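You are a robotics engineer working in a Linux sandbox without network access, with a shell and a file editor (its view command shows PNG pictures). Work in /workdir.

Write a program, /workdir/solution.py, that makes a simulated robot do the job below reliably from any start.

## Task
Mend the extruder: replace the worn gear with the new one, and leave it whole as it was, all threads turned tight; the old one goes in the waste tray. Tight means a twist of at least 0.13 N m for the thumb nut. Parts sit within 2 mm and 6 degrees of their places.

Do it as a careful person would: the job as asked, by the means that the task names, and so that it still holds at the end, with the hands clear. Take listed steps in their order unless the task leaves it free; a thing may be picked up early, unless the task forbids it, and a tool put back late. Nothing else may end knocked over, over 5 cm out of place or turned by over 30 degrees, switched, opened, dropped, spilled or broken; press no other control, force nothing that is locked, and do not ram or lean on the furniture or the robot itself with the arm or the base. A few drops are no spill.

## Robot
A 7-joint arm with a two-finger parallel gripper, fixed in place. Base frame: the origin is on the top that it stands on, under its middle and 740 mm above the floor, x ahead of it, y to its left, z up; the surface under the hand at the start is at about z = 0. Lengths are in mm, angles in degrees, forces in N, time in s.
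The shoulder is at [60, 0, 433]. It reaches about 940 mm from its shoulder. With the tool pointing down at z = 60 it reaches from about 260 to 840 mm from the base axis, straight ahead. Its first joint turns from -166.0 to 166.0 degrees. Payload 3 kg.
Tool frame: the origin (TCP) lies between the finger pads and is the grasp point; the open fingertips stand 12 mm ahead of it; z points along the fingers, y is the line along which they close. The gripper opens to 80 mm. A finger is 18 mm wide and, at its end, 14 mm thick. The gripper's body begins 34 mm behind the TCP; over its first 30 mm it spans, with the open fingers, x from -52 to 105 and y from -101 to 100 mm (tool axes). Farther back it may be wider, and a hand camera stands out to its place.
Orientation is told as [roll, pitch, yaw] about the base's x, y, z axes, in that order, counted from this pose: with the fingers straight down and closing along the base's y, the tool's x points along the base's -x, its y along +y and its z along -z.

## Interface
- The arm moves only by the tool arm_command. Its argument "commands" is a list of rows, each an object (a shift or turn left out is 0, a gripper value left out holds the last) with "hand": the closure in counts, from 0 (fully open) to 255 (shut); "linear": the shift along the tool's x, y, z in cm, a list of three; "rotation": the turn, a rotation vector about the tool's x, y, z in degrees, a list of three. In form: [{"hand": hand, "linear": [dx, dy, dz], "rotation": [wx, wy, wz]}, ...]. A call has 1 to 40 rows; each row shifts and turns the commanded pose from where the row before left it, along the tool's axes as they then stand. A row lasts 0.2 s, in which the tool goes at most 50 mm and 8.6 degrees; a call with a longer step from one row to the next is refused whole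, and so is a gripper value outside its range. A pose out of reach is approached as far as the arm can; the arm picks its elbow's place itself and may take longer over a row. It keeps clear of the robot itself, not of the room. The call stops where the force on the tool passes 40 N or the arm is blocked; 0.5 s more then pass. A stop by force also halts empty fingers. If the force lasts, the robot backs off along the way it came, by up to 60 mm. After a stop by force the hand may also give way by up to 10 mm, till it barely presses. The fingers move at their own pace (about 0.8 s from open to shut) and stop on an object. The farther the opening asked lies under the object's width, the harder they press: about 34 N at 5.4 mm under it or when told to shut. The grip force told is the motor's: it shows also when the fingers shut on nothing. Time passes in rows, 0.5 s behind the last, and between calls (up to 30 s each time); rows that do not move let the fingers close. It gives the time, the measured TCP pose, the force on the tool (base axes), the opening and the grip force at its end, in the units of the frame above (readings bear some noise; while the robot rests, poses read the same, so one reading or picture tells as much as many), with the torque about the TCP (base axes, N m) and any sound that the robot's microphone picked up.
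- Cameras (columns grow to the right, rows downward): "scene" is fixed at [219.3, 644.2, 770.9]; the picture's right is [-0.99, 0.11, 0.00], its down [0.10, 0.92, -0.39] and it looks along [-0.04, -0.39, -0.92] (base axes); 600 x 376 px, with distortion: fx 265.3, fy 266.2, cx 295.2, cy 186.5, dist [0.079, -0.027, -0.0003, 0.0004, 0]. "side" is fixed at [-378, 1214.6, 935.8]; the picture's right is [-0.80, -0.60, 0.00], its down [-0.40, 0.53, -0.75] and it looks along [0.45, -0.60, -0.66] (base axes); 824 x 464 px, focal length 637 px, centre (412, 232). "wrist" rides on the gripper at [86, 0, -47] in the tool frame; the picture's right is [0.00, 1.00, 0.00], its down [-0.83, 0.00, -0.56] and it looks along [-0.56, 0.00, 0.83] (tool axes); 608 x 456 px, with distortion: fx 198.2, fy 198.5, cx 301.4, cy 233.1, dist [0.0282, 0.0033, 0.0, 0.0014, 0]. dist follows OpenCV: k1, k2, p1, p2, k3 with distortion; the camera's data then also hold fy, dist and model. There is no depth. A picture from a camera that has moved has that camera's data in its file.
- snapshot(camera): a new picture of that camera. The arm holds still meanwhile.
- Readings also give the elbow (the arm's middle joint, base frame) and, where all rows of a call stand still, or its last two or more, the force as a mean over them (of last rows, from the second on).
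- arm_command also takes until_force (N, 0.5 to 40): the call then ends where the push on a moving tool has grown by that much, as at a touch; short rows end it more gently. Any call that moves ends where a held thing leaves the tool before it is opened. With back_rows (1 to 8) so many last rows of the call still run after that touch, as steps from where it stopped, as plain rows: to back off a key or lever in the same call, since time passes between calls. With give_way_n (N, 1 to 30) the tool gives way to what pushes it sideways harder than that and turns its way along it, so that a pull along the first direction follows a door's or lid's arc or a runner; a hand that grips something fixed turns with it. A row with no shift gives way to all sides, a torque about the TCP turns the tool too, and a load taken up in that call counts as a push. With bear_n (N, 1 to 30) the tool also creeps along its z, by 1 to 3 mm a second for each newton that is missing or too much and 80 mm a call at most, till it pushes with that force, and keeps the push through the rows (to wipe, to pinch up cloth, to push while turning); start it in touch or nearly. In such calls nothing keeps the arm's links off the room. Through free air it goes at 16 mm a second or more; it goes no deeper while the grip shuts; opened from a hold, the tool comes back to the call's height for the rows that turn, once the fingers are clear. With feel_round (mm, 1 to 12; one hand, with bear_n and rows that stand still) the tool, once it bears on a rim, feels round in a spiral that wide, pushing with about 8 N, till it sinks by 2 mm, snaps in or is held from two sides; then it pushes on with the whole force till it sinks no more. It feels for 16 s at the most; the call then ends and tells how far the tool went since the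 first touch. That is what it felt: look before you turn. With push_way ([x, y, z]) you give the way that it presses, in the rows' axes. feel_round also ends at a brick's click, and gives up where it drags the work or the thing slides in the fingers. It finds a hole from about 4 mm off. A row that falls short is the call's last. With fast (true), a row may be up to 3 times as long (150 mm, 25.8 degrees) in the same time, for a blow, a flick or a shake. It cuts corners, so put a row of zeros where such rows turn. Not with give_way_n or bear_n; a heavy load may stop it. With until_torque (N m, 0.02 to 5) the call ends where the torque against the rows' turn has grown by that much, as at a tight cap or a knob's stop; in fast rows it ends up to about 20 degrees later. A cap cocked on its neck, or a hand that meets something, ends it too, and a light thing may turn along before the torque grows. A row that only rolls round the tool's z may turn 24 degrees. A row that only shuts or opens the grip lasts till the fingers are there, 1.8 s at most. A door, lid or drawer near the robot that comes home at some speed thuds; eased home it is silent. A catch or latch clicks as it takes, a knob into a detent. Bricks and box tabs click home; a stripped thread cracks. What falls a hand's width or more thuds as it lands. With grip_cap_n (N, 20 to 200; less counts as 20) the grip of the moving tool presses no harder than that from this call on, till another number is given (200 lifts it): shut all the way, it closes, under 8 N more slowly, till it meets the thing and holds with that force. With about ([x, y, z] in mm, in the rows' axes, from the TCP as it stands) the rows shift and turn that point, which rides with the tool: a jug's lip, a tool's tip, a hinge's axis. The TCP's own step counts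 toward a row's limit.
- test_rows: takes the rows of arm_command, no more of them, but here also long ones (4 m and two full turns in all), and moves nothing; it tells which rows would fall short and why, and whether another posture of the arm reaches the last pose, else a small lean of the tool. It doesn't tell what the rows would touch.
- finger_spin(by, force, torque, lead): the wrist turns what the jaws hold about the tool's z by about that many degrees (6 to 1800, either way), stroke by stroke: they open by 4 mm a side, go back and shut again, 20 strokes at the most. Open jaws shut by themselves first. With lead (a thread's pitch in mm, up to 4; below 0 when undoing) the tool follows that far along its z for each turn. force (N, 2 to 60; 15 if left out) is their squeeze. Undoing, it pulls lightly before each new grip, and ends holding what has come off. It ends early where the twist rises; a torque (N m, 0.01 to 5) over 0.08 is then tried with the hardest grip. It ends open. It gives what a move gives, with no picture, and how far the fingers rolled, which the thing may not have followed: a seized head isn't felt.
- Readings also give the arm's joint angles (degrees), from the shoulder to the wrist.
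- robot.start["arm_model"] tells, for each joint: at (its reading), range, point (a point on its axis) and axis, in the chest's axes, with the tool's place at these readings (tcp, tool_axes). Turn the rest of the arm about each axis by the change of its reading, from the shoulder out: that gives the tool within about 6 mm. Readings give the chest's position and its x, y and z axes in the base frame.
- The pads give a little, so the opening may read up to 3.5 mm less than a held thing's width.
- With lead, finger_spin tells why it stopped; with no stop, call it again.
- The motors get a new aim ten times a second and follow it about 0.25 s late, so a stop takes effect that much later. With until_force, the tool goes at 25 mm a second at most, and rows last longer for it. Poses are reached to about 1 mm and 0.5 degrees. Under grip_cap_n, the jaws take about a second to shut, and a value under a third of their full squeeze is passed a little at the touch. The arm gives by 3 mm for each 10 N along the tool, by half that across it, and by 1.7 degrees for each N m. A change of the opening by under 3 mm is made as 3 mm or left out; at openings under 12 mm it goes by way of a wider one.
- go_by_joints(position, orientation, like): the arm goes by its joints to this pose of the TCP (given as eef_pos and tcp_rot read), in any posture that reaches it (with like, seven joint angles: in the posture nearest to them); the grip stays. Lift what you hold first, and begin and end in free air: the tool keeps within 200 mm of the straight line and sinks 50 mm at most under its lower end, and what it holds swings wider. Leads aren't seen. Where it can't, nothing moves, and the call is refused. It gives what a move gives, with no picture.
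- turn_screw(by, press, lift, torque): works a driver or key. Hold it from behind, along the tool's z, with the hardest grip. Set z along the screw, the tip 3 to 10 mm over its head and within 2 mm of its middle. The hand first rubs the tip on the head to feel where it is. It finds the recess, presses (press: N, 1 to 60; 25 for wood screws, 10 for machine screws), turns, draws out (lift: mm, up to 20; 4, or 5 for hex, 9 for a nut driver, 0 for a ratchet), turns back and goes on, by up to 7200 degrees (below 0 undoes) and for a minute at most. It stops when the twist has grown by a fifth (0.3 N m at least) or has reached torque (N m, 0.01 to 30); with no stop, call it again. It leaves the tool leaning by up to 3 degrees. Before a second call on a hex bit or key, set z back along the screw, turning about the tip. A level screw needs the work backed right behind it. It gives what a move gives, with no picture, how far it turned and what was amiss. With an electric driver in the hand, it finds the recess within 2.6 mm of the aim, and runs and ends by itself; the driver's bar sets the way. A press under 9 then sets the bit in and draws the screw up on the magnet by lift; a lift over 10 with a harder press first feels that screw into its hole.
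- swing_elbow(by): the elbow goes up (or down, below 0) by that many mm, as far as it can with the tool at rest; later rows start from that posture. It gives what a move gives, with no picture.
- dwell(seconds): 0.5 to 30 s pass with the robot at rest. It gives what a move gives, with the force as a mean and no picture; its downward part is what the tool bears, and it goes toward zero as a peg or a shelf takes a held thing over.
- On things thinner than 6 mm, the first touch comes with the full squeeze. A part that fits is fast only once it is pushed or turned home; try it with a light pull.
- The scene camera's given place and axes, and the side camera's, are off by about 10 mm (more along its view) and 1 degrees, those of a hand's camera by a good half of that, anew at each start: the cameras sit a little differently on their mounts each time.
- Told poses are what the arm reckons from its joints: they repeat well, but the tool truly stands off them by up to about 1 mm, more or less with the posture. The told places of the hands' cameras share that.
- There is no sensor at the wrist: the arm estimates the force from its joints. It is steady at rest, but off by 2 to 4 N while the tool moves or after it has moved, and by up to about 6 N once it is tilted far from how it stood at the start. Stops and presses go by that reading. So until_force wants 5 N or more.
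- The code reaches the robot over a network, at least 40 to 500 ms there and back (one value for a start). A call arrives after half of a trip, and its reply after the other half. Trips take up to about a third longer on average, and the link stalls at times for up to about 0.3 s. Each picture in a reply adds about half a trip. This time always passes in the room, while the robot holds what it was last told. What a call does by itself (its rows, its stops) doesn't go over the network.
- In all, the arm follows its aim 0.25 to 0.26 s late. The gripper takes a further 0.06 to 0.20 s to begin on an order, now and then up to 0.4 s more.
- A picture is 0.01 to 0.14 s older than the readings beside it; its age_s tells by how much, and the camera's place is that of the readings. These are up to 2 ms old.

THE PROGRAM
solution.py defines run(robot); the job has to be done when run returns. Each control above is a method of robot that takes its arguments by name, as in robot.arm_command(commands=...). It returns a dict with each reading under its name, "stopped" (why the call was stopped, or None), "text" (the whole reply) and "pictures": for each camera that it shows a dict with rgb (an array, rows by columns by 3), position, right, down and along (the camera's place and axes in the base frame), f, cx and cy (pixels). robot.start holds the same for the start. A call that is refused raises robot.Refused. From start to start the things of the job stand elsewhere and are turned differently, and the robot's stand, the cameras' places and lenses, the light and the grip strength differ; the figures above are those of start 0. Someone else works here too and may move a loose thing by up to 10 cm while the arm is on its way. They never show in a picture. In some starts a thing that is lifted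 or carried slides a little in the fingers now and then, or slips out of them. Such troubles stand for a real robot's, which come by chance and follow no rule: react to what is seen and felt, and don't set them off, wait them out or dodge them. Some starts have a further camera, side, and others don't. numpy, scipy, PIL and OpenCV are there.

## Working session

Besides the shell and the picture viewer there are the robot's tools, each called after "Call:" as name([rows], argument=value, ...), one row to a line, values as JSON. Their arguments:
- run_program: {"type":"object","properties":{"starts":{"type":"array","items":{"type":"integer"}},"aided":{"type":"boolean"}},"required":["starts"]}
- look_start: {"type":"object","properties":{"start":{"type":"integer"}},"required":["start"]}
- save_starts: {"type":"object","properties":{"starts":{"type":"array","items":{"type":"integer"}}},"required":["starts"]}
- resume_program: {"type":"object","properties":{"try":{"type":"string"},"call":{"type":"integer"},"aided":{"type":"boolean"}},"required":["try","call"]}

Start 0 reads:
time_s: 0.0
eef_pos: [-38.8, 467.2, 369.8]
tcp_rot: [0.0, 0.0, 0.0]
wrist_force: [0.0, 0.0, 0.0]
torque: [0.0, 0.0, 0.0]
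grip_width: 80.0
finger_force: 0.1
joint angles: [53.5, -11.1, 47.7, 136.7, 10.5, 51.3, 94.0]
elbow: [7.0, 30.9, 754.1]
chest position: [0.2, 0.0, 433.1]
chest axes: [[1.0, 0.0004, 0.0], [-0.0004, 1.0, 0.0], [0.0, 0.0, 1.0]]
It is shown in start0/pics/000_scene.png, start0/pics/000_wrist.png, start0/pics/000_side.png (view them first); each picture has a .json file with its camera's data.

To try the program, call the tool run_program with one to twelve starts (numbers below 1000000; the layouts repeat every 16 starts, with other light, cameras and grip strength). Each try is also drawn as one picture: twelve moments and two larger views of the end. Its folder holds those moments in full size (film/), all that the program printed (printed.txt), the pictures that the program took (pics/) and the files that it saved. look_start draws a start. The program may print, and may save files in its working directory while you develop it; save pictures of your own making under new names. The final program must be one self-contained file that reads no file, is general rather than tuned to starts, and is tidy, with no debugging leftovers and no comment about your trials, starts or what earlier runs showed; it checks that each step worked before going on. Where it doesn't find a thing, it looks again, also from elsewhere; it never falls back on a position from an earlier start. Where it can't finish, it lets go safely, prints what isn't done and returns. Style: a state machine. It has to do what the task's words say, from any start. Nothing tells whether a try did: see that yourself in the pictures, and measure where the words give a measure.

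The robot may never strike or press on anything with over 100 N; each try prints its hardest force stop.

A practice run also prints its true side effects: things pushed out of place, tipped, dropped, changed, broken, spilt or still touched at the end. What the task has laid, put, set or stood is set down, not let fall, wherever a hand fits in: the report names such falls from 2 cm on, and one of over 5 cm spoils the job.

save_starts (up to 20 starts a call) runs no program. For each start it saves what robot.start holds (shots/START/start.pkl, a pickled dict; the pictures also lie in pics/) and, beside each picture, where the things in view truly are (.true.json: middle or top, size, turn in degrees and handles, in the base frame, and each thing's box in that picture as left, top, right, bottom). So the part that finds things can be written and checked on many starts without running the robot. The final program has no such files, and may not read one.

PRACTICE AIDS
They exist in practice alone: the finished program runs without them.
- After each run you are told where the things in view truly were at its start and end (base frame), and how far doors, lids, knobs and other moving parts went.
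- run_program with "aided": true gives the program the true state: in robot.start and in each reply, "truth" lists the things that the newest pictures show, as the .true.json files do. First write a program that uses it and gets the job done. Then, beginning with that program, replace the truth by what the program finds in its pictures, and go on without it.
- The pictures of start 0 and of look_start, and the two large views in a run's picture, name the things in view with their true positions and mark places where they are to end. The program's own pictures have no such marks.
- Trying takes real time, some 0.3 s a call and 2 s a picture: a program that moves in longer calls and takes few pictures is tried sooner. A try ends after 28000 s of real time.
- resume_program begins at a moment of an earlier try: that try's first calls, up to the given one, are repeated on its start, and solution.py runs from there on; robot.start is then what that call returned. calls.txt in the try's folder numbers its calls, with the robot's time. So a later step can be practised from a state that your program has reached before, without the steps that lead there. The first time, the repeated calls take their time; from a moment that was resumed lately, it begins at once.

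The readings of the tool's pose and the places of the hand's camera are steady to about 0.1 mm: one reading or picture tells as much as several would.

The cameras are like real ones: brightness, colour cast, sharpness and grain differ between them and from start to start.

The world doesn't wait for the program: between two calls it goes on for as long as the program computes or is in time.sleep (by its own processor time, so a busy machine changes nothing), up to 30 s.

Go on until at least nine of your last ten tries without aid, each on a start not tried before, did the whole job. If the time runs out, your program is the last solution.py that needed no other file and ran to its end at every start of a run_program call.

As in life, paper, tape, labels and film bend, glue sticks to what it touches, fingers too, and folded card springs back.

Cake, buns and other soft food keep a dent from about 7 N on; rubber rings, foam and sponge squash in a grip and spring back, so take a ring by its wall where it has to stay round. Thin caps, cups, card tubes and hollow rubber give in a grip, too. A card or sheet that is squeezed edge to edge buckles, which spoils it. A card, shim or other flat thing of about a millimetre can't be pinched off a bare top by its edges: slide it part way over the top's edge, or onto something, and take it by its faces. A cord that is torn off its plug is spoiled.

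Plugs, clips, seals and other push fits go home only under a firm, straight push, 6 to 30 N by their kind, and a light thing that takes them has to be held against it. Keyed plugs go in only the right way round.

```bash
cd /workdir; ls -laR . | head -50; cat start0/pics/*.json; nproc; free -g; python3 -V; pip list 2>/dev/null
```

```text
.:
total 16
drwxr-xr-x  4 agent agent 4096 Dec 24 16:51 .
drwxr-xr-x 22 root  root  4096 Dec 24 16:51 ..
drwxr-xr-x  2 agent agent 4096 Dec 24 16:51 pics
drwxr-xr-x  3 agent agent 4096 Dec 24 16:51 start0

./pics:
total 8
drwxr-xr-x 2 agent agent 4096 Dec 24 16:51 .
drwxr-xr-x 4 agent agent 4096 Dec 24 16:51 ..

./start0:
total 12
drwxr-xr-x 3 agent agent 4096 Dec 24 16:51 .
drwxr-xr-x 4 agent agent 4096 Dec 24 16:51 ..
drwxr-xr-x 2 agent agent 4096 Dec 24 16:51 pics

./start0/pics:
total 1060
drwxr-xr-x 2 agent agent   4096 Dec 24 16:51 .
drwxr-xr-x 3 agent agent   4096 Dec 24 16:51 ..
-rw-r--r-- 1 agent agent    272 Jan  1  1970 000_scene.json
-rw-r--r-- 1 agent agent 266519 Jan  1  1970 000_scene.png
-rw-r--r-- 1 agent agent    197 Jan  1  1970 000_side.json
-rw-r--r-- 1 agent agent 475384 Jan  1  1970 000_side.png
-rw-r--r-- 1 agent agent    265 Jan  1  1970 000_wrist.json
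-rw-r--r-- 1 agent agent 311879 Jan  1  1970 000_wrist.png
{"position": [219.3, 644.2, 770.9], "right": [-0.9941, 0.1089, 0.0], "down": [0.1002, 0.9153, -0.3902], "along": [-0.0425, -0.3879, -0.9207], "f": 265.3, "cx": 295.2, "cy": 186.5, "fy": 266.2, "dist": [0.079, -0.027, -0.0003, 0.0004, 0], "model": "radial", "age_s": 0.015}{"position": [-378.0, 1214.6, 935.8], "right": [-0.7994, -0.6008, 0.0], "down": [-0.399, 0.5309, -0.7476], "along": [0.4492, -0.5976, -0.6641], "f": 637.4, "cx": 412.0, "cy": 232.0, "age_s": 0.019}{"position": [-123.7, 467.3, 417.5], "right": [0.0005, 1.0, 0.0012], "down": [0.8271, -0.0011, 0.562], "along": [0.562, 0.0008, -0.8271], "f": 198.2, "cx": 301.4, "cy": 233.1, "fy": 198.5, "dist": [0.0282, 0.0033, 0.0, 0.0014, 0], "model": "radial", "age_s": 0.027}2
               total        used        free      shared  buff/cache   available
Mem:               3           0           3           0           0           3
Swap:              0           0           0
Python 3.13.15
```

View /workdir/start0/pics/000_scene.png

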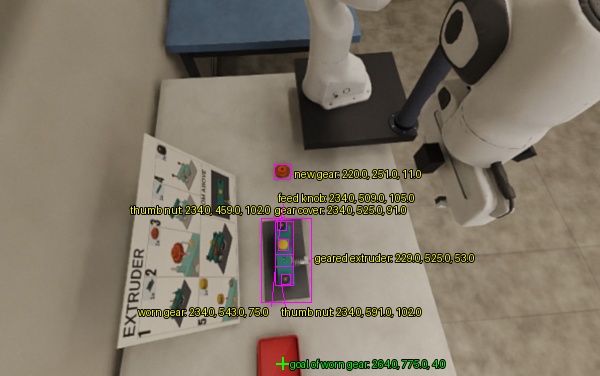

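View /workdir/start0/pics/000_wrist.png

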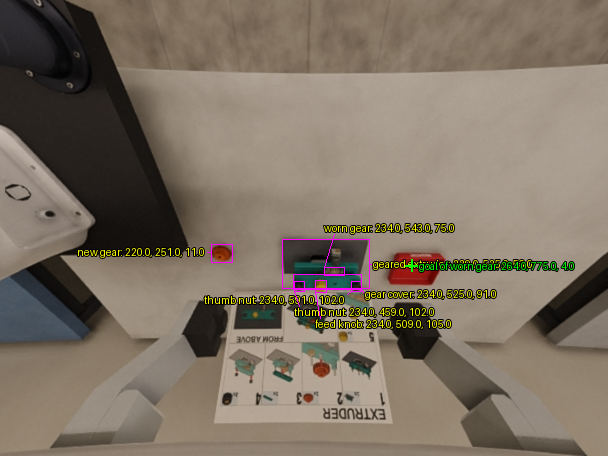

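View /workdir/start0/pics/000_side.png

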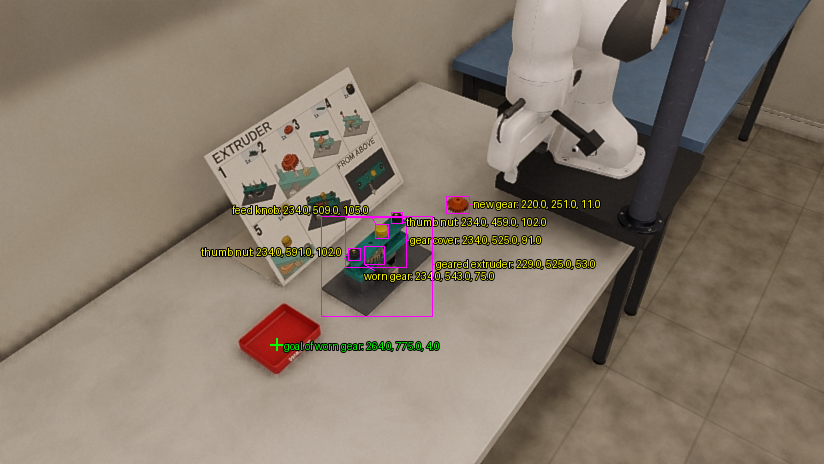

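Call:
save_starts(starts=[0,1,2,3,4,5,6,7,8,9,10,11,12,13,14,15])

```text
shots/0: start.pkl, pics/000_scene.true.json, pics/000_wrist.true.json, pics/000_side.true.json
shots/1: start.pkl, pics/000_scene.true.json, pics/000_wrist.true.json, pics/000_side.true.json
shots/2: start.pkl, pics/000_scene.true.json, pics/000_wrist.true.json, pics/000_side.true.json
shots/3: start.pkl, pics/000_scene.true.json, pics/000_wrist.true.json, pics/000_side.true.json
shots/4: start.pkl, pics/000_scene.true.json, pics/000_wrist.true.json, pics/000_side.true.json
shots/5: start.pkl, pics/000_scene.true.json, pics/000_wrist.true.json, pics/000_side.true.json
shots/6: start.pkl, pics/000_scene.true.json, pics/000_wrist.true.json, pics/000_side.true.json
shots/7: start.pkl, pics/000_scene.true.json, pics/000_wrist.true.json, pics/000_side.true.json
shots/8: start.pkl, pics/000_scene.true.json, pics/000_wrist.true.json, pics/000_side.true.json
shots/9: start.pkl, pics/000_scene.true.json, pics/000_wrist.true.json, pics/000_side.true.json
shots/10: start.pkl, pics/000_scene.true.json, pics/000_wrist.true.json, pics/000_side.true.json
shots/11: start.pkl, pics/000_scene.true.json, pics/000_wrist.true.json, pics/000_side.true.json
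shots/12: start.pkl, pics/000_scene.true.json, pics/000_wrist.true.json, pics/000_side.true.json
shots/13: start.pkl, pics/000_scene.true.json, pics/000_wrist.true.json, pics/000_side.true.json
shots/14: start.pkl, pics/000_scene.true.json, pics/000_wrist.true.json, pics/000_side.true.json
shots/15: start.pkl, pics/000_scene.true.json, pics/000_wrist.true.json, pics/000_side.true.json
```

```bash
cd /workdir; ls -R . | head -60; python3 -c "
import cv2, numpy, scipy, PIL
print(cv2.__version__, numpy.__version__, scipy.__version__, PIL.__version__)"; python3 -m pip list 2>/dev/null; python3 -c "import matplotlib; print(matplotlib.__version__)"
```

```text
.:
pics
shots
start0

./pics:

./shots:
0
1
10
11
12
13
14
15
2
3
4
5
6
7
8
9

./shots/0:
pics
start.pkl

./shots/0/pics:
000_scene.json
000_scene.png
000_scene.true.json
000_side.json
000_side.png
000_side.true.json
000_wrist.json
000_wrist.png
000_wrist.true.json

./shots/1:
pics
start.pkl

./shots/1/pics:
000_scene.json
000_scene.png
000_scene.true.json
000_side.json
000_side.png
000_side.true.json
000_wrist.json
000_wrist.png
000_wrist.true.json

./shots/10:
pics
start.pkl

./shots/10/pics:
4.12.0 2.3.5 1.16.1 12.3.0Traceback (most recent call last):
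  File "<string>", line 1, in <module>
    import matplotlib; print(matplotlib.__version__)
    ^^^^^^^^^^^^^^^^^
ModuleNotFoundError: No module named 'matplotlib'
```

```bash
cd /workdir; cat shots/0/pics/000_scene.true.json; echo; python3 -c "
import pickle
s=pickle.load(open('shots/0/start.pkl','rb'))
for k,v in s.items():
    if k=='pictures':
        for c,p in v.items(): print(c,{kk:(vv if kk!='rgb' else vv.shape) for kk,vv in p.items()})
    else: print(k,repr(v))
"
```

```text
{"time_s": 0.0, "things": [{"name": "new gear", "centre": [220.0, 251.0, 11.0], "size": [51.0, 51.0, 22.0], "yaw": 8.0, "tilt": 0, "foot_top_z": [0.0, 22.0], "box": [274, 164, 290, 179]}, {"name": "gear cover", "centre": [234.0, 525.0, 91.0], "size": [156.0, 36.0, 9.0], "yaw": -90.0, "tilt": 0, "foot_top_z": [87.0, 96.0], "box": [275, 221, 293, 285]}, {"name": "thumb nut", "centre": [234.0, 591.0, 102.0], "size": [22.0, 22.0, 14.0], "yaw": -90.0, "tilt": 0, "foot_top_z": [95.0, 109.0], "box": [281, 274, 290, 284]}, {"name": "thumb nut", "centre": [234.0, 459.0, 102.0], "size": [22.0, 22.0, 14.0], "yaw": -90.0, "tilt": 0, "foot_top_z": [95.0, 109.0], "box": [277, 221, 286, 230]}, {"name": "feed knob", "centre": [234.0, 509.0, 105.0], "size": [26.0, 26.0, 17.0], "yaw": -90.0, "tilt": 0, "foot_top_z": [96.0, 113.0], "box": [278, 239, 288, 250]}, {"name": "worn gear", "centre": [234.0, 543.0, 75.0], "size": [51.0, 51.0, 22.0], "yaw": -82.0, "tilt": 0, "foot_top_z": [64.0, 86.0], "box": [275, 254, 293, 266]}, {"name": "scrap", "top": [264.0, 775.0, 4.0], "size": [114.0, 94.0], "yaw": -90.0}, {"name": "geared extruder", "centre": [229.0, 525.0, 53.0], "size": [220.0, 130.0, 106.0], "yaw": -90.0, "tilt": 0, "foot_top_z": [0.0, 107.0], "box": [261, 218, 311, 302]}]}
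stopped None
text 'time_s: 0.0\neef_pos: [-38.8, 467.2, 369.8]\ntcp_rot: [0.0, 0.0, 0.0]\nwrist_force: [0.0, 0.0, 0.0]\ntorque: [0.0, 0.0, 0.0]\ngrip_width: 80.0\nfinger_force: 0.1\njoint angles: [53.5, -11.1, 47.7, 136.7, 10.5, 51.3, 94.0]\nelbow: [7.0, 30.9, 754.1]\nchest position: [0.2, 0.0, 433.1]\nchest axes: [[1.0, 0.0004, 0.0], [-0.0004, 1.0, 0.0], [0.0, 0.0, 1.0]]'
time_s 0.0
eef_pos [-38.8, 467.2, 369.8]
tcp_rot [0.0, 0.0, 0.0]
wrist_force [0.0, 0.0, 0.0]
torque [0.0, 0.0, 0.0]
grip_width 80.0
finger_force 0.1
joint angles [53.5, -11.1, 47.7, 136.7, 10.5, 51.3, 94.0]
elbow [7.0, 30.9, 754.1]
chest position [0.2, 0.0, 433.1]
chest axes [[1.0, 0.0004, 0.0], [-0.0004, 1.0, 0.0], [0.0, 0.0, 1.0]]
scene {'position': array([219.3, 644.2, 770.9]), 'right': array([-0.9941,  0.1089,  0.    ]), 'down': array([ 0.1002,  0.9153, -0.3902]), 'along': array([-0.0425, -0.3879, -0.9207]), 'f': 265.3, 'cx': 295.2, 'cy': 186.5, 'fy': 266.2, 'dist': array([ 0.079 , -0.027 , -0.0003,  0.0004,  0.    ]), 'model': 'radial', 'age_s': 0.015, 'rgb': (376, 600, 3)}
wrist {'position': array([-123.7,  467.3,  417.5]), 'right': array([5.0e-04, 1.0e+00, 1.2e-03]), 'down': array([ 0.8271, -0.0011,  0.562 ]), 'along': array([ 5.620e-01,  8.000e-04, -8.271e-01]), 'f': 198.2, 'cx': 301.4, 'cy': 233.1, 'fy': 198.5, 'dist': array([0.0282, 0.0033, 0.    , 0.0014, 0.    ]), 'model': 'radial', 'age_s': 0.027, 'rgb': (456, 608, 3)}
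side {'position': array([-378. , 1214.6,  935.8]), 'right': array([-0.7994, -0.6008,  0.    ]), 'down': array([-0.399 ,  0.5309, -0.7476]), 'along': array([ 0.4492, -0.5976, -0.6641]), 'f': 637.4, 'cx': 412.0, 'cy': 232.0, 'age_s': 0.019, 'rgb': (464, 824, 3)}
arm_model {'at': [53.52, -11.09, 47.66, 136.71, 10.51, 51.28, 94.01], 'range': [[-164.0, 164.0], [-99.0, 99.0], [-164.0, 164.0], [6.0, 174.0], [-164.0, 164.0], [-33.0, 179.0], [-209.0, 119.0]], 'point': [[60.0, 0.0, 0.0], [60.0, 0.0, 0.0], [23.9, -48.9, 310.1], [7.3, 31.2, 320.8], [-32.4, 379.7, 143.9], [-32.4, 379.7, 143.9], [-38.5, 467.4, 36.9]], 'axis': [[0.0, 0.0, 1.0], [-0.8041, 0.5945, 0.0], [-0.1143, -0.1547, 0.9813], [-0.9728, -0.1828, -0.1422], [-0.0548, 0.7783, -0.6255], [-0.9975, -0.0701, 0.0002], [-0.0002, 0.0, -1.0]], 'slides': [False, False, False, False, False, False, False], 'tcp': [-38.6, 467.4, -63.1], 'tool_axes': [[-1.0, -0.0002, 0.0002], [-0.0002, 1.0, 0.0], [-0.0002, 0.0, -1.0]]}
```

```bash
cd /workdir; python3 -c "
import pickle,json,glob
for i in range(16):
    s=pickle.load(open(f'shots/{i}/start.pkl','rb'))
    print(i,s['eef_pos'],s['tcp_rot'],{c:(p['rgb'].shape,p['position'],p['f']) for c,p in s['pictures'].items()})
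    seen={}
    for f in glob.glob(f'shots/{i}/pics/*.true.json'):
        t=json.load(open(f))
        t=t if isinstance(t,list) else t.get('things',t)
        for o in t:
            o=dict(o); o.pop('box',None)
            seen[json.dumps(o)]=1
    for k in seen: print('    ',k)
"
```

```text
0 [-38.8, 467.2, 369.8] [0.0, 0.0, 0.0] {'scene': ((376, 600, 3), array([219.3, 644.2, 770.9]), 265.3), 'wrist': ((456, 608, 3), array([-123.7,  467.3,  417.5]), 198.2), 'side': ((464, 824, 3), array([-378. , 1214.6,  935.8]), 637.4)}
     {"name": "new gear", "centre": [220.0, 251.0, 11.0], "size": [51.0, 51.0, 22.0], "yaw": 8.0, "tilt": 0, "foot_top_z": [0.0, 22.0]}
     {"name": "gear cover", "centre": [234.0, 525.0, 91.0], "size": [156.0, 36.0, 9.0], "yaw": -90.0, "tilt": 0, "foot_top_z": [87.0, 96.0]}
     {"name": "thumb nut", "centre": [234.0, 591.0, 102.0], "size": [22.0, 22.0, 14.0], "yaw": -90.0, "tilt": 0, "foot_top_z": [95.0, 109.0]}
     {"name": "thumb nut", "centre": [234.0, 459.0, 102.0], "size": [22.0, 22.0, 14.0], "yaw": -90.0, "tilt": 0, "foot_top_z": [95.0, 109.0]}
     {"name": "feed knob", "centre": [234.0, 509.0, 105.0], "size": [26.0, 26.0, 17.0], "yaw": -90.0, "tilt": 0, "foot_top_z": [96.0, 113.0]}
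     {"name": "worn gear", "centre": [234.0, 543.0, 75.0], "size": [51.0, 51.0, 22.0], "yaw": -82.0, "tilt": 0, "foot_top_z": [64.0, 86.0]}
     {"name": "scrap", "top": [264.0, 775.0, 4.0], "size": [114.0, 94.0], "yaw": -90.0}
     {"name": "geared extruder", "centre": [229.0, 525.0, 53.0], "size": [220.0, 130.0, 106.0], "yaw": -90.0, "tilt": 0, "foot_top_z": [0.0, 107.0]}
1 [417.4, 247.5, 358.1] [0.0, 0.0, 0.0] {'scene': ((376, 600, 3), array([ 62.4, 646.1, 617.1]), 276.1), 'wrist': ((456, 608, 3), array([332.3, 246.9, 405.6]), 198.2), 'side': ((464, 824, 3), array([580.5, 963.8, 623. ]), 621.1)}
     {"name": "new gear", "centre": [306.0, 122.0, 11.0], "size": [51.0, 51.0, 22.0], "yaw": 108.0, "tilt": 0, "foot_top_z": [0.0, 22.0]}
     {"name": "gear cover", "centre": [501.0, 170.0, 91.0], "size": [156.0, 36.0, 9.0], "yaw": -135.0, "tilt": 0, "foot_top_z": [87.0, 96.0]}
     {"name": "thumb nut", "centre": [548.0, 217.0, 102.0], "size": [22.0, 22.0, 14.0], "yaw": -135.0, "tilt": 0, "foot_top_z": [95.0, 109.0]}
     {"name": "thumb nut", "centre": [455.0, 124.0, 102.0], "size": [22.0, 22.0, 14.0], "yaw": -135.0, "tilt": 0, "foot_top_z": [95.0, 109.0]}
     {"name": "feed knob", "centre": [490.0, 159.0, 105.0], "size": [26.0, 26.0, 17.0], "yaw": -135.0, "tilt": 0, "foot_top_z": [96.0, 113.0]}
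     {"name": "worn gear", "centre": [514.0, 183.0, 75.0], "size": [51.0, 51.0, 22.0], "yaw": -128.0, "tilt": 0, "foot_top_z": [64.0, 86.0]}
     {"name": "scrap", "top": [699.0, 326.0, 4.0], "size": [114.0, 94.0], "yaw": -135.0}
     {"name": "geared extruder", "centre": [498.0, 174.0, 53.0], "size": [220.0, 130.0, 106.0], "yaw": -135.0, "tilt": 0, "foot_top_z": [0.0, 107.0]}
2 [93.2, 374.4, 298.3] [0.0, 0.0, 0.0] {'scene': ((376, 600, 3), array([ 51.3, 644.1, 610.9]), 271.5), 'wrist': ((456, 608, 3), array([  6.4, 374.4, 345.9]), 198.2), 'side': ((464, 824, 3), array([-432.9,  926.8,  814.3]), 637.4)}
     {"name": "new gear", "centre": [-1.0, 390.0, 11.0], "size": [51.0, 51.0, 22.0], "yaw": 79.0, "tilt": 0, "foot_top_z": [0.0, 22.0]}
     {"name": "gear cover", "centre": [184.0, 525.0, 91.0], "size": [156.0, 36.0, 9.0], "yaw": -90.0, "tilt": 0, "foot_top_z": [87.0, 96.0]}
     {"name": "thumb nut", "centre": [184.0, 591.0, 102.0], "size": [22.0, 22.0, 14.0], "yaw": -90.0, "tilt": 0, "foot_top_z": [95.0, 109.0]}
     {"name": "thumb nut", "centre": [184.0, 459.0, 102.0], "size": [22.0, 22.0, 14.0], "yaw": -90.0, "tilt": 0, "foot_top_z": [95.0, 109.0]}
     {"name": "feed knob", "centre": [184.0, 509.0, 105.0], "size": [26.0, 26.0, 17.0], "yaw": -90.0, "tilt": 0, "foot_top_z": [96.0, 113.0]}
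     {"name": "worn gear", "centre": [184.0, 543.0, 75.0], "size": [51.0, 51.0, 22.0], "yaw": -83.0, "tilt": 0, "foot_top_z": [64.0, 86.0]}
     {"name": "scrap", "top": [214.0, 775.0, 4.0], "size": [114.0, 94.0], "yaw": -90.0}
     {"name": "geared extruder", "centre": [179.0, 525.0, 53.0], "size": [220.0, 130.0, 106.0], "yaw": -90.0, "tilt": 0, "foot_top_z": [0.0, 107.0]}
     {"name": "leaflet", "centre": [385.0, 415.0, 133.0], "size": [420.0, 193.0, 265.0], "yaw": -87.0, "tilt": 0, "foot_top_z": [0.0, 265.0]}
3 [-108.1, 545.9, 288.5] [0.0, 0.0, 0.0] {'scene': ((376, 600, 3), array([214.6, 645.7, 611.3]), 294.5), 'wrist': ((456, 608, 3), array([-187.3,  546.5,  325. ]), 198.2), 'side': ((464, 824, 3), array([-241.4, 1010.9,  720.9]), 599.7)}
     {"name": "new gear", "centre": [138.0, 349.0, 11.0], "size": [51.0, 51.0, 22.0], "yaw": -145.0, "tilt": 0, "foot_top_z": [0.0, 22.0]}
     {"name": "gear cover", "centre": [134.0, 525.0, 91.0], "size": [156.0, 36.0, 9.0], "yaw": -90.0, "tilt": 0, "foot_top_z": [87.0, 96.0]}
     {"name": "thumb nut", "centre": [134.0, 591.0, 102.0], "size": [22.0, 22.0, 14.0], "yaw": -90.0, "tilt": 0, "foot_top_z": [95.0, 109.0]}
     {"name": "thumb nut", "centre": [134.0, 459.0, 102.0], "size": [22.0, 22.0, 14.0], "yaw": -90.0, "tilt": 0, "foot_top_z": [95.0, 109.0]}
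     {"name": "feed knob", "centre": [134.0, 509.0, 105.0], "size": [26.0, 26.0, 17.0], "yaw": -90.0, "tilt": 0, "foot_top_z": [96.0, 113.0]}
     {"name": "worn gear", "centre": [134.0, 543.0, 75.0], "size": [51.0, 51.0, 22.0], "yaw": -83.0, "tilt": 0, "foot_top_z": [64.0, 86.0]}
     {"name": "scrap", "top": [164.0, 775.0, 4.0], "size": [114.0, 94.0], "yaw": -90.0}
     {"name": "geared extruder", "centre": [129.0, 525.0, 53.0], "size": [220.0, 130.0, 106.0], "yaw": -90.0, "tilt": 0, "foot_top_z": [0.0, 107.0]}
4 [181.3, 360.1, 369.1] [0.0, 0.0, 0.0] {'scene': ((376, 600, 3), array([222.1, 645.6, 770.5]), 265.4), 'wrist': ((456, 608, 3), array([ 95.6, 359.7, 416.5]), 198.2), 'side': ((464, 824, 3), array([-191.5, 1327.6,  945.6]), 637.4)}
     {"name": "new gear", "centre": [327.0, 309.0, 11.0], "size": [51.0, 51.0, 22.0], "yaw": -64.0, "tilt": 0, "foot_top_z": [0.0, 22.0]}
     {"name": "gear cover", "centre": [284.0, 525.0, 91.0], "size": [156.0, 36.0, 9.0], "yaw": -90.0, "tilt": 0, "foot_top_z": [87.0, 96.0]}
     {"name": "thumb nut", "centre": [284.0, 591.0, 102.0], "size": [22.0, 22.0, 14.0], "yaw": -90.0, "tilt": 0, "foot_top_z": [95.0, 109.0]}
     {"name": "thumb nut", "centre": [284.0, 459.0, 102.0], "size": [22.0, 22.0, 14.0], "yaw": -90.0, "tilt": 0, "foot_top_z": [95.0, 109.0]}
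     {"name": "feed knob", "centre": [284.0, 509.0, 105.0], "size": [26.0, 26.0, 17.0], "yaw": -90.0, "tilt": 0, "foot_top_z": [96.0, 113.0]}
     {"name": "worn gear", "centre": [284.0, 543.0, 75.0], "size": [51.0, 51.0, 22.0], "yaw": -82.0, "tilt": 0, "foot_top_z": [64.0, 86.0]}
     {"name": "scrap", "top": [314.0, 775.0, 4.0], "size": [114.0, 94.0], "yaw": -90.0}
     {"name": "geared extruder", "centre": [279.0, 525.0, 53.0], "size": [220.0, 130.0, 106.0], "yaw": -90.0, "tilt": 0, "foot_top_z": [0.0, 107.0]}
     {"name": "leaflet", "centre": [505.0, 408.0, 133.0], "size": [420.0, 193.0, 265.0], "yaw": -89.0, "tilt": 0, "foot_top_z": [0.0, 265.0]}
5 [504.6, 242.7, 287.1] [0.0, 0.0, 0.0] {'scene': ((376, 600, 3), array([219.2, 644.6, 770.8]), 230.2), 'wrist': ((456, 608, 3), array([419.8, 242.7, 334.2]), 198.2), 'side': ((464, 824, 3), array([-18.4, 290.2, 815. ]), 513.5)}
     {"name": "new gear", "centre": [285.0, 88.0, 11.0], "size": [51.0, 51.0, 22.0], "yaw": 94.0, "tilt": 0, "foot_top_z": [0.0, 22.0]}
     {"name": "gear cover", "centre": [466.0, 206.0, 91.0], "size": [156.0, 36.0, 9.0], "yaw": -135.0, "tilt": 0, "foot_top_z": [87.0, 96.0]}
     {"name": "thumb nut", "centre": [513.0, 252.0, 102.0], "size": [22.0, 22.0, 14.0], "yaw": -135.0, "tilt": 0, "foot_top_z": [95.0, 109.0]}
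     {"name": "thumb nut", "centre": [419.0, 159.0, 102.0], "size": [22.0, 22.0, 14.0], "yaw": -135.0, "tilt": 0, "foot_top_z": [95.0, 109.0]}
     {"name": "feed knob", "centre": [455.0, 194.0, 105.0], "size": [26.0, 26.0, 17.0], "yaw": -135.0, "tilt": 0, "foot_top_z": [96.0, 113.0]}
     {"name": "worn gear", "centre": [479.0, 219.0, 75.0], "size": [51.0, 51.0, 22.0], "yaw": -128.0, "tilt": 0, "foot_top_z": [64.0, 86.0]}
     {"name": "scrap", "top": [664.0, 361.0, 4.0], "size": [114.0, 94.0], "yaw": -135.0}
     {"name": "geared extruder", "centre": [462.0, 209.0, 53.0], "size": [220.0, 130.0, 106.0], "yaw": -135.0, "tilt": 0, "foot_top_z": [0.0, 107.0]}
     {"name": "leaflet", "centre": [704.0, 62.0, 133.0], "size": [420.0, 193.0, 265.0], "yaw": -136.0, "tilt": 0, "foot_top_z": [0.0, 265.0]}
     {"name": "waste tray", "centre": [664.0, 361.0, 13.0], "size": [120.0, 100.0, 25.0], "yaw": -135.0, "tilt": 0, "foot_top_z": [0.0, 25.0]}
6 [211.7, 508.8, 364.0] [0.0, 0.0, 0.0] {'scene': ((376, 600, 3), array([ 211.7, -640.8,  776.1]), 226.2), 'wrist': ((456, 608, 3), array([126.9, 508.4, 411.3]), 198.2), 'side': ((464, 824, 3), array([ -75.5, 1403.1,  795. ]), 637.4)}
     {"name": "new gear", "centre": [241.0, 253.0, 11.0], "size": [51.0, 51.0, 22.0], "yaw": -33.0, "tilt": 0, "foot_top_z": [0.0, 22.0]}
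     {"name": "gear cover", "centre": [284.0, 475.0, 91.0], "size": [156.0, 36.0, 9.0], "yaw": -90.0, "tilt": 0, "foot_top_z": [87.0, 96.0]}
     {"name": "thumb nut", "centre": [284.0, 541.0, 102.0], "size": [22.0, 22.0, 14.0], "yaw": -90.0, "tilt": 0, "foot_top_z": [95.0, 109.0]}
     {"name": "thumb nut", "centre": [284.0, 409.0, 102.0], "size": [22.0, 22.0, 14.0], "yaw": -90.0, "tilt": 0, "foot_top_z": [95.0, 109.0]}
     {"name": "feed knob", "centre": [284.0, 459.0, 105.0], "size": [26.0, 26.0, 17.0], "yaw": -90.0, "tilt": 0, "foot_top_z": [96.0, 113.0]}
     {"name": "worn gear", "centre": [284.0, 493.0, 75.0], "size": [51.0, 51.0, 22.0], "yaw": -82.0, "tilt": 0, "foot_top_z": [64.0, 86.0]}
     {"name": "scrap", "top": [314.0, 725.0, 4.0], "size": [114.0, 94.0], "yaw": -90.0}
     {"name": "geared extruder", "centre": [279.0, 475.0, 53.0], "size": [220.0, 130.0, 106.0], "yaw": -90.0, "tilt": 0, "foot_top_z": [0.0, 107.0]}
     {"name": "waste tray", "centre": [314.0, 725.0, 13.0], "size": [120.0, 100.0, 25.0], "yaw": -90.0, "tilt": 0, "foot_top_z": [0.0, 25.0]}
     {"name": "leaflet", "centre": [523.0, 380.0, 133.0], "size": [420.0, 193.0, 265.0], "yaw": -104.0, "tilt": 0, "foot_top_z": [0.0, 265.0]}
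7 [18.9, 388.7, 297.8] [0.0, 0.1, 0.0] {'scene': ((376, 600, 3), array([391.7, 646.4, 612.7]), 275.7), 'wrist': ((456, 608, 3), array([-66. , 389.2, 345.2]), 198.2), 'side': ((464, 824, 3), array([-198.4, 1494.2,  736.9]), 637.4)}
     {"name": "new gear", "centre": [243.0, 357.0, 11.0], "size": [51.0, 51.0, 22.0], "yaw": -107.0, "tilt": 0, "foot_top_z": [0.0, 22.0]}
     {"name": "gear cover", "centre": [234.0, 525.0, 91.0], "size": [156.0, 36.0, 9.0], "yaw": -90.0, "tilt": 0, "foot_top_z": [87.0, 96.0]}
     {"name": "thumb nut", "centre": [234.0, 591.0, 102.0], "size": [22.0, 22.0, 14.0], "yaw": -90.0, "tilt": 0, "foot_top_z": [95.0, 109.0]}
     {"name": "thumb nut", "centre": [234.0, 459.0, 102.0], "size": [22.0, 22.0, 14.0], "yaw": -90.0, "tilt": 0, "foot_top_z": [95.0, 109.0]}
     {"name": "feed knob", "centre": [234.0, 509.0, 105.0], "size": [26.0, 26.0, 17.0], "yaw": -90.0, "tilt": 0, "foot_top_z": [96.0, 113.0]}
     {"name": "worn gear", "centre": [234.0, 543.0, 75.0], "size": [51.0, 51.0, 22.0], "yaw": -82.0, "tilt": 0, "foot_top_z": [64.0, 86.0]}
     {"name": "scrap", "top": [264.0, 775.0, 4.0], "size": [114.0, 94.0], "yaw": -90.0}
     {"name": "geared extruder", "centre": [229.0, 525.0, 53.0], "size": [220.0, 130.0, 106.0], "yaw": -90.0, "tilt": 0, "foot_top_z": [0.0, 107.0]}
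8 [208.8, 395.1, 319.3] [0.0, 0.0, 0.0] {'scene': ((376, 600, 3), array([393.5, 499.7, 771.2]), 300.1), 'wrist': ((456, 608, 3), array([123.6, 395.1, 367. ]), 198.2), 'side': ((464, 824, 3), array([-240. ,  890.4,  668.7]), 637.4)}
     {"name": "new gear", "centre": [353.0, 292.0, 11.0], "size": [51.0, 51.0, 22.0], "yaw": 62.0, "tilt": 0, "foot_top_z": [0.0, 22.0]}
     {"name": "gear cover", "centre": [284.0, 475.0, 91.0], "size": [156.0, 36.0, 9.0], "yaw": -90.0, "tilt": 0, "foot_top_z": [87.0, 96.0]}
     {"name": "thumb nut", "centre": [284.0, 541.0, 102.0], "size": [22.0, 22.0, 14.0], "yaw": -90.0, "tilt": 0, "foot_top_z": [95.0, 109.0]}
     {"name": "thumb nut", "centre": [284.0, 409.0, 102.0], "size": [22.0, 22.0, 14.0], "yaw": -90.0, "tilt": 0, "foot_top_z": [95.0, 109.0]}
     {"name": "feed knob", "centre": [284.0, 459.0, 105.0], "size": [26.0, 26.0, 17.0], "yaw": -90.0, "tilt": 0, "foot_top_z": [96.0, 113.0]}
     {"name": "worn gear", "centre": [284.0, 493.0, 75.0], "size": [51.0, 51.0, 22.0], "yaw": -82.0, "tilt": 0, "foot_top_z": [64.0, 86.0]}
     {"name": "scrap", "top": [314.0, 725.0, 4.0], "size": [114.0, 94.0], "yaw": -90.0}
     {"name": "geared extruder", "centre": [279.0, 475.0, 53.0], "size": [220.0, 130.0, 106.0], "yaw": -90.0, "tilt": 0, "foot_top_z": [0.0, 107.0]}
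     {"name": "leaflet", "centre": [547.0, 478.0, 133.0], "size": [420.0, 193.0, 265.0], "yaw": -82.0, "tilt": 0, "foot_top_z": [0.0, 265.0]}
9 [-157.8, 489.8, 336.3] [0.0, 0.0, 0.0] {'scene': ((376, 600, 3), array([215.9, 503.1, 770.6]), 260.8), 'wrist': ((456, 608, 3), array([-244.2,  489.2,  383.8]), 198.2), 'side': ((464, 824, 3), array([-330.1, 1043.2,  676.1]), 637.4)}
     {"name": "new gear", "centre": [184.0, 316.0, 11.0], "size": [51.0, 51.0, 22.0], "yaw": -89.0, "tilt": 0, "foot_top_z": [0.0, 22.0]}
     {"name": "gear cover", "centre": [234.0, 475.0, 91.0], "size": [156.0, 36.0, 9.0], "yaw": -90.0, "tilt": 0, "foot_top_z": [87.0, 96.0]}
     {"name": "thumb nut", "centre": [234.0, 541.0, 102.0], "size": [22.0, 22.0, 14.0], "yaw": -90.0, "tilt": 0, "foot_top_z": [95.0, 109.0]}
     {"name": "thumb nut", "centre": [234.0, 409.0, 102.0], "size": [22.0, 22.0, 14.0], "yaw": -90.0, "tilt": 0, "foot_top_z": [95.0, 109.0]}
     {"name": "feed knob", "centre": [234.0, 459.0, 105.0], "size": [26.0, 26.0, 17.0], "yaw": -90.0, "tilt": 0, "foot_top_z": [96.0, 113.0]}
     {"name": "worn gear", "centre": [234.0, 493.0, 75.0], "size": [51.0, 51.0, 22.0], "yaw": -82.0, "tilt": 0, "foot_top_z": [64.0, 86.0]}
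     {"name": "scrap", "top": [264.0, 725.0, 4.0], "size": [114.0, 94.0], "yaw": -90.0}
10 [329.1, 346.3, 333.5] [0.0, 0.0, 0.2] {'scene': ((376, 600, 3), array([ 55. , 502.6, 770.8]), 303.2), 'wrist': ((456, 608, 3), array([243.9, 346.3, 380.8]), 198.2), 'side': ((464, 824, 3), array([-107.4, 1077.9,  717. ]), 510.3)}
     {"name": "new gear", "centre": [143.0, 321.0, 11.0], "size": [51.0, 51.0, 22.0], "yaw": 127.0, "tilt": 0, "foot_top_z": [0.0, 22.0]}
     {"name": "gear cover", "centre": [184.0, 525.0, 91.0], "size": [156.0, 36.0, 9.0], "yaw": -90.0, "tilt": 0, "foot_top_z": [87.0, 96.0]}
     {"name": "thumb nut", "centre": [184.0, 591.0, 102.0], "size": [22.0, 22.0, 14.0], "yaw": -90.0, "tilt": 0, "foot_top_z": [95.0, 109.0]}
     {"name": "thumb nut", "centre": [184.0, 459.0, 102.0], "size": [22.0, 22.0, 14.0], "yaw": -90.0, "tilt": 0, "foot_top_z": [95.0, 109.0]}
     {"name": "feed knob", "centre": [184.0, 509.0, 105.0], "size": [26.0, 26.0, 17.0], "yaw": -90.0, "tilt": 0, "foot_top_z": [96.0, 113.0]}
     {"name": "worn gear", "centre": [184.0, 543.0, 75.0], "size": [51.0, 51.0, 22.0], "yaw": -82.0, "tilt": 0, "foot_top_z": [64.0, 86.0]}
     {"name": "scrap", "top": [214.0, 775.0, 4.0], "size": [114.0, 94.0], "yaw": -90.0}
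     {"name": "leaflet", "centre": [412.0, 480.0, 133.0], "size": [420.0, 193.0, 265.0], "yaw": -101.0, "tilt": 0, "foot_top_z": [0.0, 265.0]}
     {"name": "geared extruder", "centre": [179.0, 525.0, 53.0], "size": [220.0, 130.0, 106.0], "yaw": -90.0, "tilt": 0, "foot_top_z": [0.0, 107.0]}
11 [-54.0, 407.1, 301.4] [0.1, 0.1, 0.1] {'scene': ((376, 600, 3), array([392. , 503.1, 612.4]), 286.9), 'wrist': ((456, 608, 3), array([-138.9,  407.4,  348.9]), 198.2), 'side': ((464, 824, 3), array([-110.1,  942.2,  815.6]), 618.6)}
     {"name": "new gear", "centre": [142.0, 385.0, 11.0], "size": [51.0, 51.0, 22.0], "yaw": -154.0, "tilt": 0, "foot_top_z": [0.0, 22.0]}
     {"name": "gear cover", "centre": [284.0, 475.0, 91.0], "size": [156.0, 36.0, 9.0], "yaw": -90.0, "tilt": 0, "foot_top_z": [87.0, 96.0]}
     {"name": "thumb nut", "centre": [284.0, 541.0, 102.0], "size": [22.0, 22.0, 14.0], "yaw": -90.0, "tilt": 0, "foot_top_z": [95.0, 109.0]}
     {"name": "thumb nut", "centre": [284.0, 409.0, 102.0], "size": [22.0, 22.0, 14.0], "yaw": -90.0, "tilt": 0, "foot_top_z": [95.0, 109.0]}
     {"name": "feed knob", "centre": [284.0, 459.0, 105.0], "size": [26.0, 26.0, 17.0], "yaw": -90.0, "tilt": 0, "foot_top_z": [96.0, 113.0]}
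     {"name": "worn gear", "centre": [284.0, 493.0, 75.0], "size": [51.0, 51.0, 22.0], "yaw": -82.0, "tilt": 0, "foot_top_z": [64.0, 86.0]}
     {"name": "scrap", "top": [314.0, 725.0, 4.0], "size": [114.0, 94.0], "yaw": -90.0}
     {"name": "geared extruder", "centre": [279.0, 475.0, 53.0], "size": [220.0, 130.0, 106.0], "yaw": -90.0, "tilt": 0, "foot_top_z": [0.0, 107.0]}
12 [490.9, -76.8, 285.5] [0.1, -0.1, -0.4] {'scene': ((376, 600, 3), array([227.1, 490.6, 775.3]), 277.3), 'wrist': ((456, 608, 3), array([405.5, -77.1, 332.8]), 198.2), 'side': ((464, 824, 3), array([810.8, 907.1, 599.2]), 545.2)}
     {"name": "new gear", "centre": [418.0, 108.0, 11.0], "size": [51.0, 51.0, 22.0], "yaw": 21.0, "tilt": 0, "foot_top_z": [0.0, 22.0]}
     {"name": "gear cover", "centre": [607.0, 206.0, 91.0], "size": [156.0, 36.0, 9.0], "yaw": -135.0, "tilt": 0, "foot_top_z": [87.0, 96.0]}
     {"name": "thumb nut", "centre": [654.0, 252.0, 102.0], "size": [22.0, 22.0, 14.0], "yaw": -135.0, "tilt": 0, "foot_top_z": [95.0, 109.0]}
     {"name": "thumb nut", "centre": [561.0, 159.0, 102.0], "size": [22.0, 22.0, 14.0], "yaw": -135.0, "tilt": 0, "foot_top_z": [95.0, 109.0]}
     {"name": "feed knob", "centre": [596.0, 194.0, 105.0], "size": [26.0, 26.0, 17.0], "yaw": -135.0, "tilt": 0, "foot_top_z": [96.0, 113.0]}
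     {"name": "worn gear", "centre": [620.0, 219.0, 75.0], "size": [51.0, 51.0, 22.0], "yaw": -128.0, "tilt": 0, "foot_top_z": [64.0, 86.0]}
     {"name": "scrap", "top": [805.0, 361.0, 4.0], "size": [114.0, 94.0], "yaw": -135.0}
     {"name": "leaflet", "centre": [730.0, 2.0, 133.0], "size": [420.0, 193.0, 265.0], "yaw": -147.0, "tilt": 0, "foot_top_z": [0.0, 265.0]}
     {"name": "geared extruder", "centre": [604.0, 209.0, 53.0], "size": [220.0, 130.0, 106.0], "yaw": -135.0, "tilt": 0, "foot_top_z": [0.0, 107.0]}
13 [12.1, 482.6, 336.6] [0.1, -0.1, 0.0] {'scene': ((376, 600, 3), array([225. , 651. , 770.5]), 207.5), 'wrist': ((456, 608, 3), array([-74. , 483.1, 384. ]), 198.2), 'side': ((464, 824, 3), array([-325.7,  967. ,  821.4]), 637.4)}
     {"name": "new gear", "centre": [15.0, 309.0, 11.0], "size": [51.0, 51.0, 22.0], "yaw": -81.0, "tilt": 0, "foot_top_z": [0.0, 22.0]}
     {"name": "gear cover", "centre": [184.0, 525.0, 91.0], "size": [156.0, 36.0, 9.0], "yaw": -90.0, "tilt": 0, "foot_top_z": [87.0, 96.0]}
     {"name": "thumb nut", "centre": [184.0, 591.0, 102.0], "size": [22.0, 22.0, 14.0], "yaw": -90.0, "tilt": 0, "foot_top_z": [95.0, 109.0]}
     {"name": "thumb nut", "centre": [184.0, 459.0, 102.0], "size": [22.0, 22.0, 14.0], "yaw": -90.0, "tilt": 0, "foot_top_z": [95.0, 109.0]}
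     {"name": "feed knob", "centre": [184.0, 509.0, 105.0], "size": [26.0, 26.0, 17.0], "yaw": -90.0, "tilt": 0, "foot_top_z": [96.0, 113.0]}
     {"name": "worn gear", "centre": [184.0, 543.0, 75.0], "size": [51.0, 51.0, 22.0], "yaw": -82.0, "tilt": 0, "foot_top_z": [64.0, 86.0]}
     {"name": "scrap", "top": [214.0, 775.0, 4.0], "size": [114.0, 94.0], "yaw": -90.0}
     {"name": "geared extruder", "centre": [179.0, 525.0, 53.0], "size": [220.0, 130.0, 106.0], "yaw": -90.0, "tilt": 0, "foot_top_z": [0.0, 107.0]}
14 [110.7, 542.8, 312.0] [0.0, 0.0, 0.0] {'scene': ((376, 600, 3), array([223.3, 500.3, 610. ]), 207.5), 'wrist': ((456, 608, 3), array([ 24.4, 542.2, 359.5]), 198.2), 'side': ((464, 824, 3), array([-346.6,  983. ,  760.1]), 637.4)}
     {"name": "new gear", "centre": [45.0, 305.0, 11.0], "size": [51.0, 51.0, 22.0], "yaw": 1.0, "tilt": 0, "foot_top_z": [0.0, 22.0]}
     {"name": "gear cover", "centre": [134.0, 475.0, 91.0], "size": [156.0, 36.0, 9.0], "yaw": -90.0, "tilt": 0, "foot_top_z": [87.0, 96.0]}
     {"name": "thumb nut", "centre": [134.0, 541.0, 102.0], "size": [22.0, 22.0, 14.0], "yaw": -90.0, "tilt": 0, "foot_top_z": [95.0, 109.0]}
     {"name": "thumb nut", "centre": [134.0, 409.0, 102.0], "size": [22.0, 22.0, 14.0], "yaw": -90.0, "tilt": 0, "foot_top_z": [95.0, 109.0]}
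     {"name": "feed knob", "centre": [134.0, 459.0, 105.0], "size": [26.0, 26.0, 17.0], "yaw": -90.0, "tilt": 0, "foot_top_z": [96.0, 113.0]}
     {"name": "worn gear", "centre": [134.0, 493.0, 75.0], "size": [51.0, 51.0, 22.0], "yaw": -83.0, "tilt": 0, "foot_top_z": [64.0, 86.0]}
     {"name": "scrap", "top": [164.0, 725.0, 4.0], "size": [114.0, 94.0], "yaw": -90.0}
     {"name": "geared extruder", "centre": [129.0, 475.0, 53.0], "size": [220.0, 130.0, 106.0], "yaw": -90.0, "tilt": 0, "foot_top_z": [0.0, 107.0]}
     {"name": "waste tray", "centre": [164.0, 725.0, 13.0], "size": [120.0, 100.0, 25.0], "yaw": -90.0, "tilt": 0, "foot_top_z": [0.0, 25.0]}
     {"name": "leaflet", "centre": [356.0, 352.0, 133.0], "size": [420.0, 193.0, 265.0], "yaw": -84.0, "tilt": 0, "foot_top_z": [0.0, 265.0]}
15 [516.1, 217.1, 317.0] [0.0, 0.0, 0.1] {'scene': ((376, 600, 3), array([ 52.5, 643.5, 771.4]), 273.9), 'wrist': ((456, 608, 3), array([429.5, 217.5, 364.6]), 198.2), 'side': ((464, 824, 3), array([-169.1, 1050.8,  658.1]), 534.3)}
     {"name": "new gear", "centre": [237.0, 298.0, 11.0], "size": [51.0, 51.0, 22.0], "yaw": -71.0, "tilt": 0, "foot_top_z": [0.0, 22.0]}
     {"name": "gear cover", "centre": [234.0, 475.0, 91.0], "size": [156.0, 36.0, 9.0], "yaw": -90.0, "tilt": 0, "foot_top_z": [87.0, 96.0]}
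     {"name": "thumb nut", "centre": [234.0, 541.0, 102.0], "size": [22.0, 22.0, 14.0], "yaw": -90.0, "tilt": 0, "foot_top_z": [95.0, 109.0]}
     {"name": "thumb nut", "centre": [234.0, 409.0, 102.0], "size": [22.0, 22.0, 14.0], "yaw": -90.0, "tilt": 0, "foot_top_z": [95.0, 109.0]}
     {"name": "feed knob", "centre": [234.0, 459.0, 105.0], "size": [26.0, 26.0, 17.0], "yaw": -90.0, "tilt": 0, "foot_top_z": [96.0, 113.0]}
     {"name": "worn gear", "centre": [234.0, 493.0, 75.0], "size": [51.0, 51.0, 22.0], "yaw": -82.0, "tilt": 0, "foot_top_z": [64.0, 86.0]}
     {"name": "scrap", "top": [264.0, 725.0, 4.0], "size": [114.0, 94.0], "yaw": -90.0}
     {"name": "leaflet", "centre": [451.0, 340.0, 133.0], "size": [420.0, 193.0, 265.0], "yaw": -96.0, "tilt": 0, "foot_top_z": [0.0, 265.0]}
```

```bash
cd /workdir; mkdir -p v; python3 -c "
import cv2,numpy as np
def sheet(cam,ids,w,h,cols,name):
    ims=[cv2.resize(cv2.imread(f'shots/{i}/pics/000_{cam}.png'),(w,h),interpolation=cv2.INTER_AREA) for i in ids]
    for im,i in zip(ims,ids): cv2.putText(im,str(i),(5,20),0,0.7,(0,255,255),2)
    rows=[np.hstack(ims[k:k+cols]) for k in range(0,len(ims),cols)]
    cv2.imwrite(name,np.vstack(rows))
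sheet('side',range(16),494,278,4,'v/side.png')
sheet('scene',range(16),480,300,4,'v/scene.png')
sheet('wrist',range(16),456,342,4,'v/wrist.png')
"
```

```text
(no output)
```

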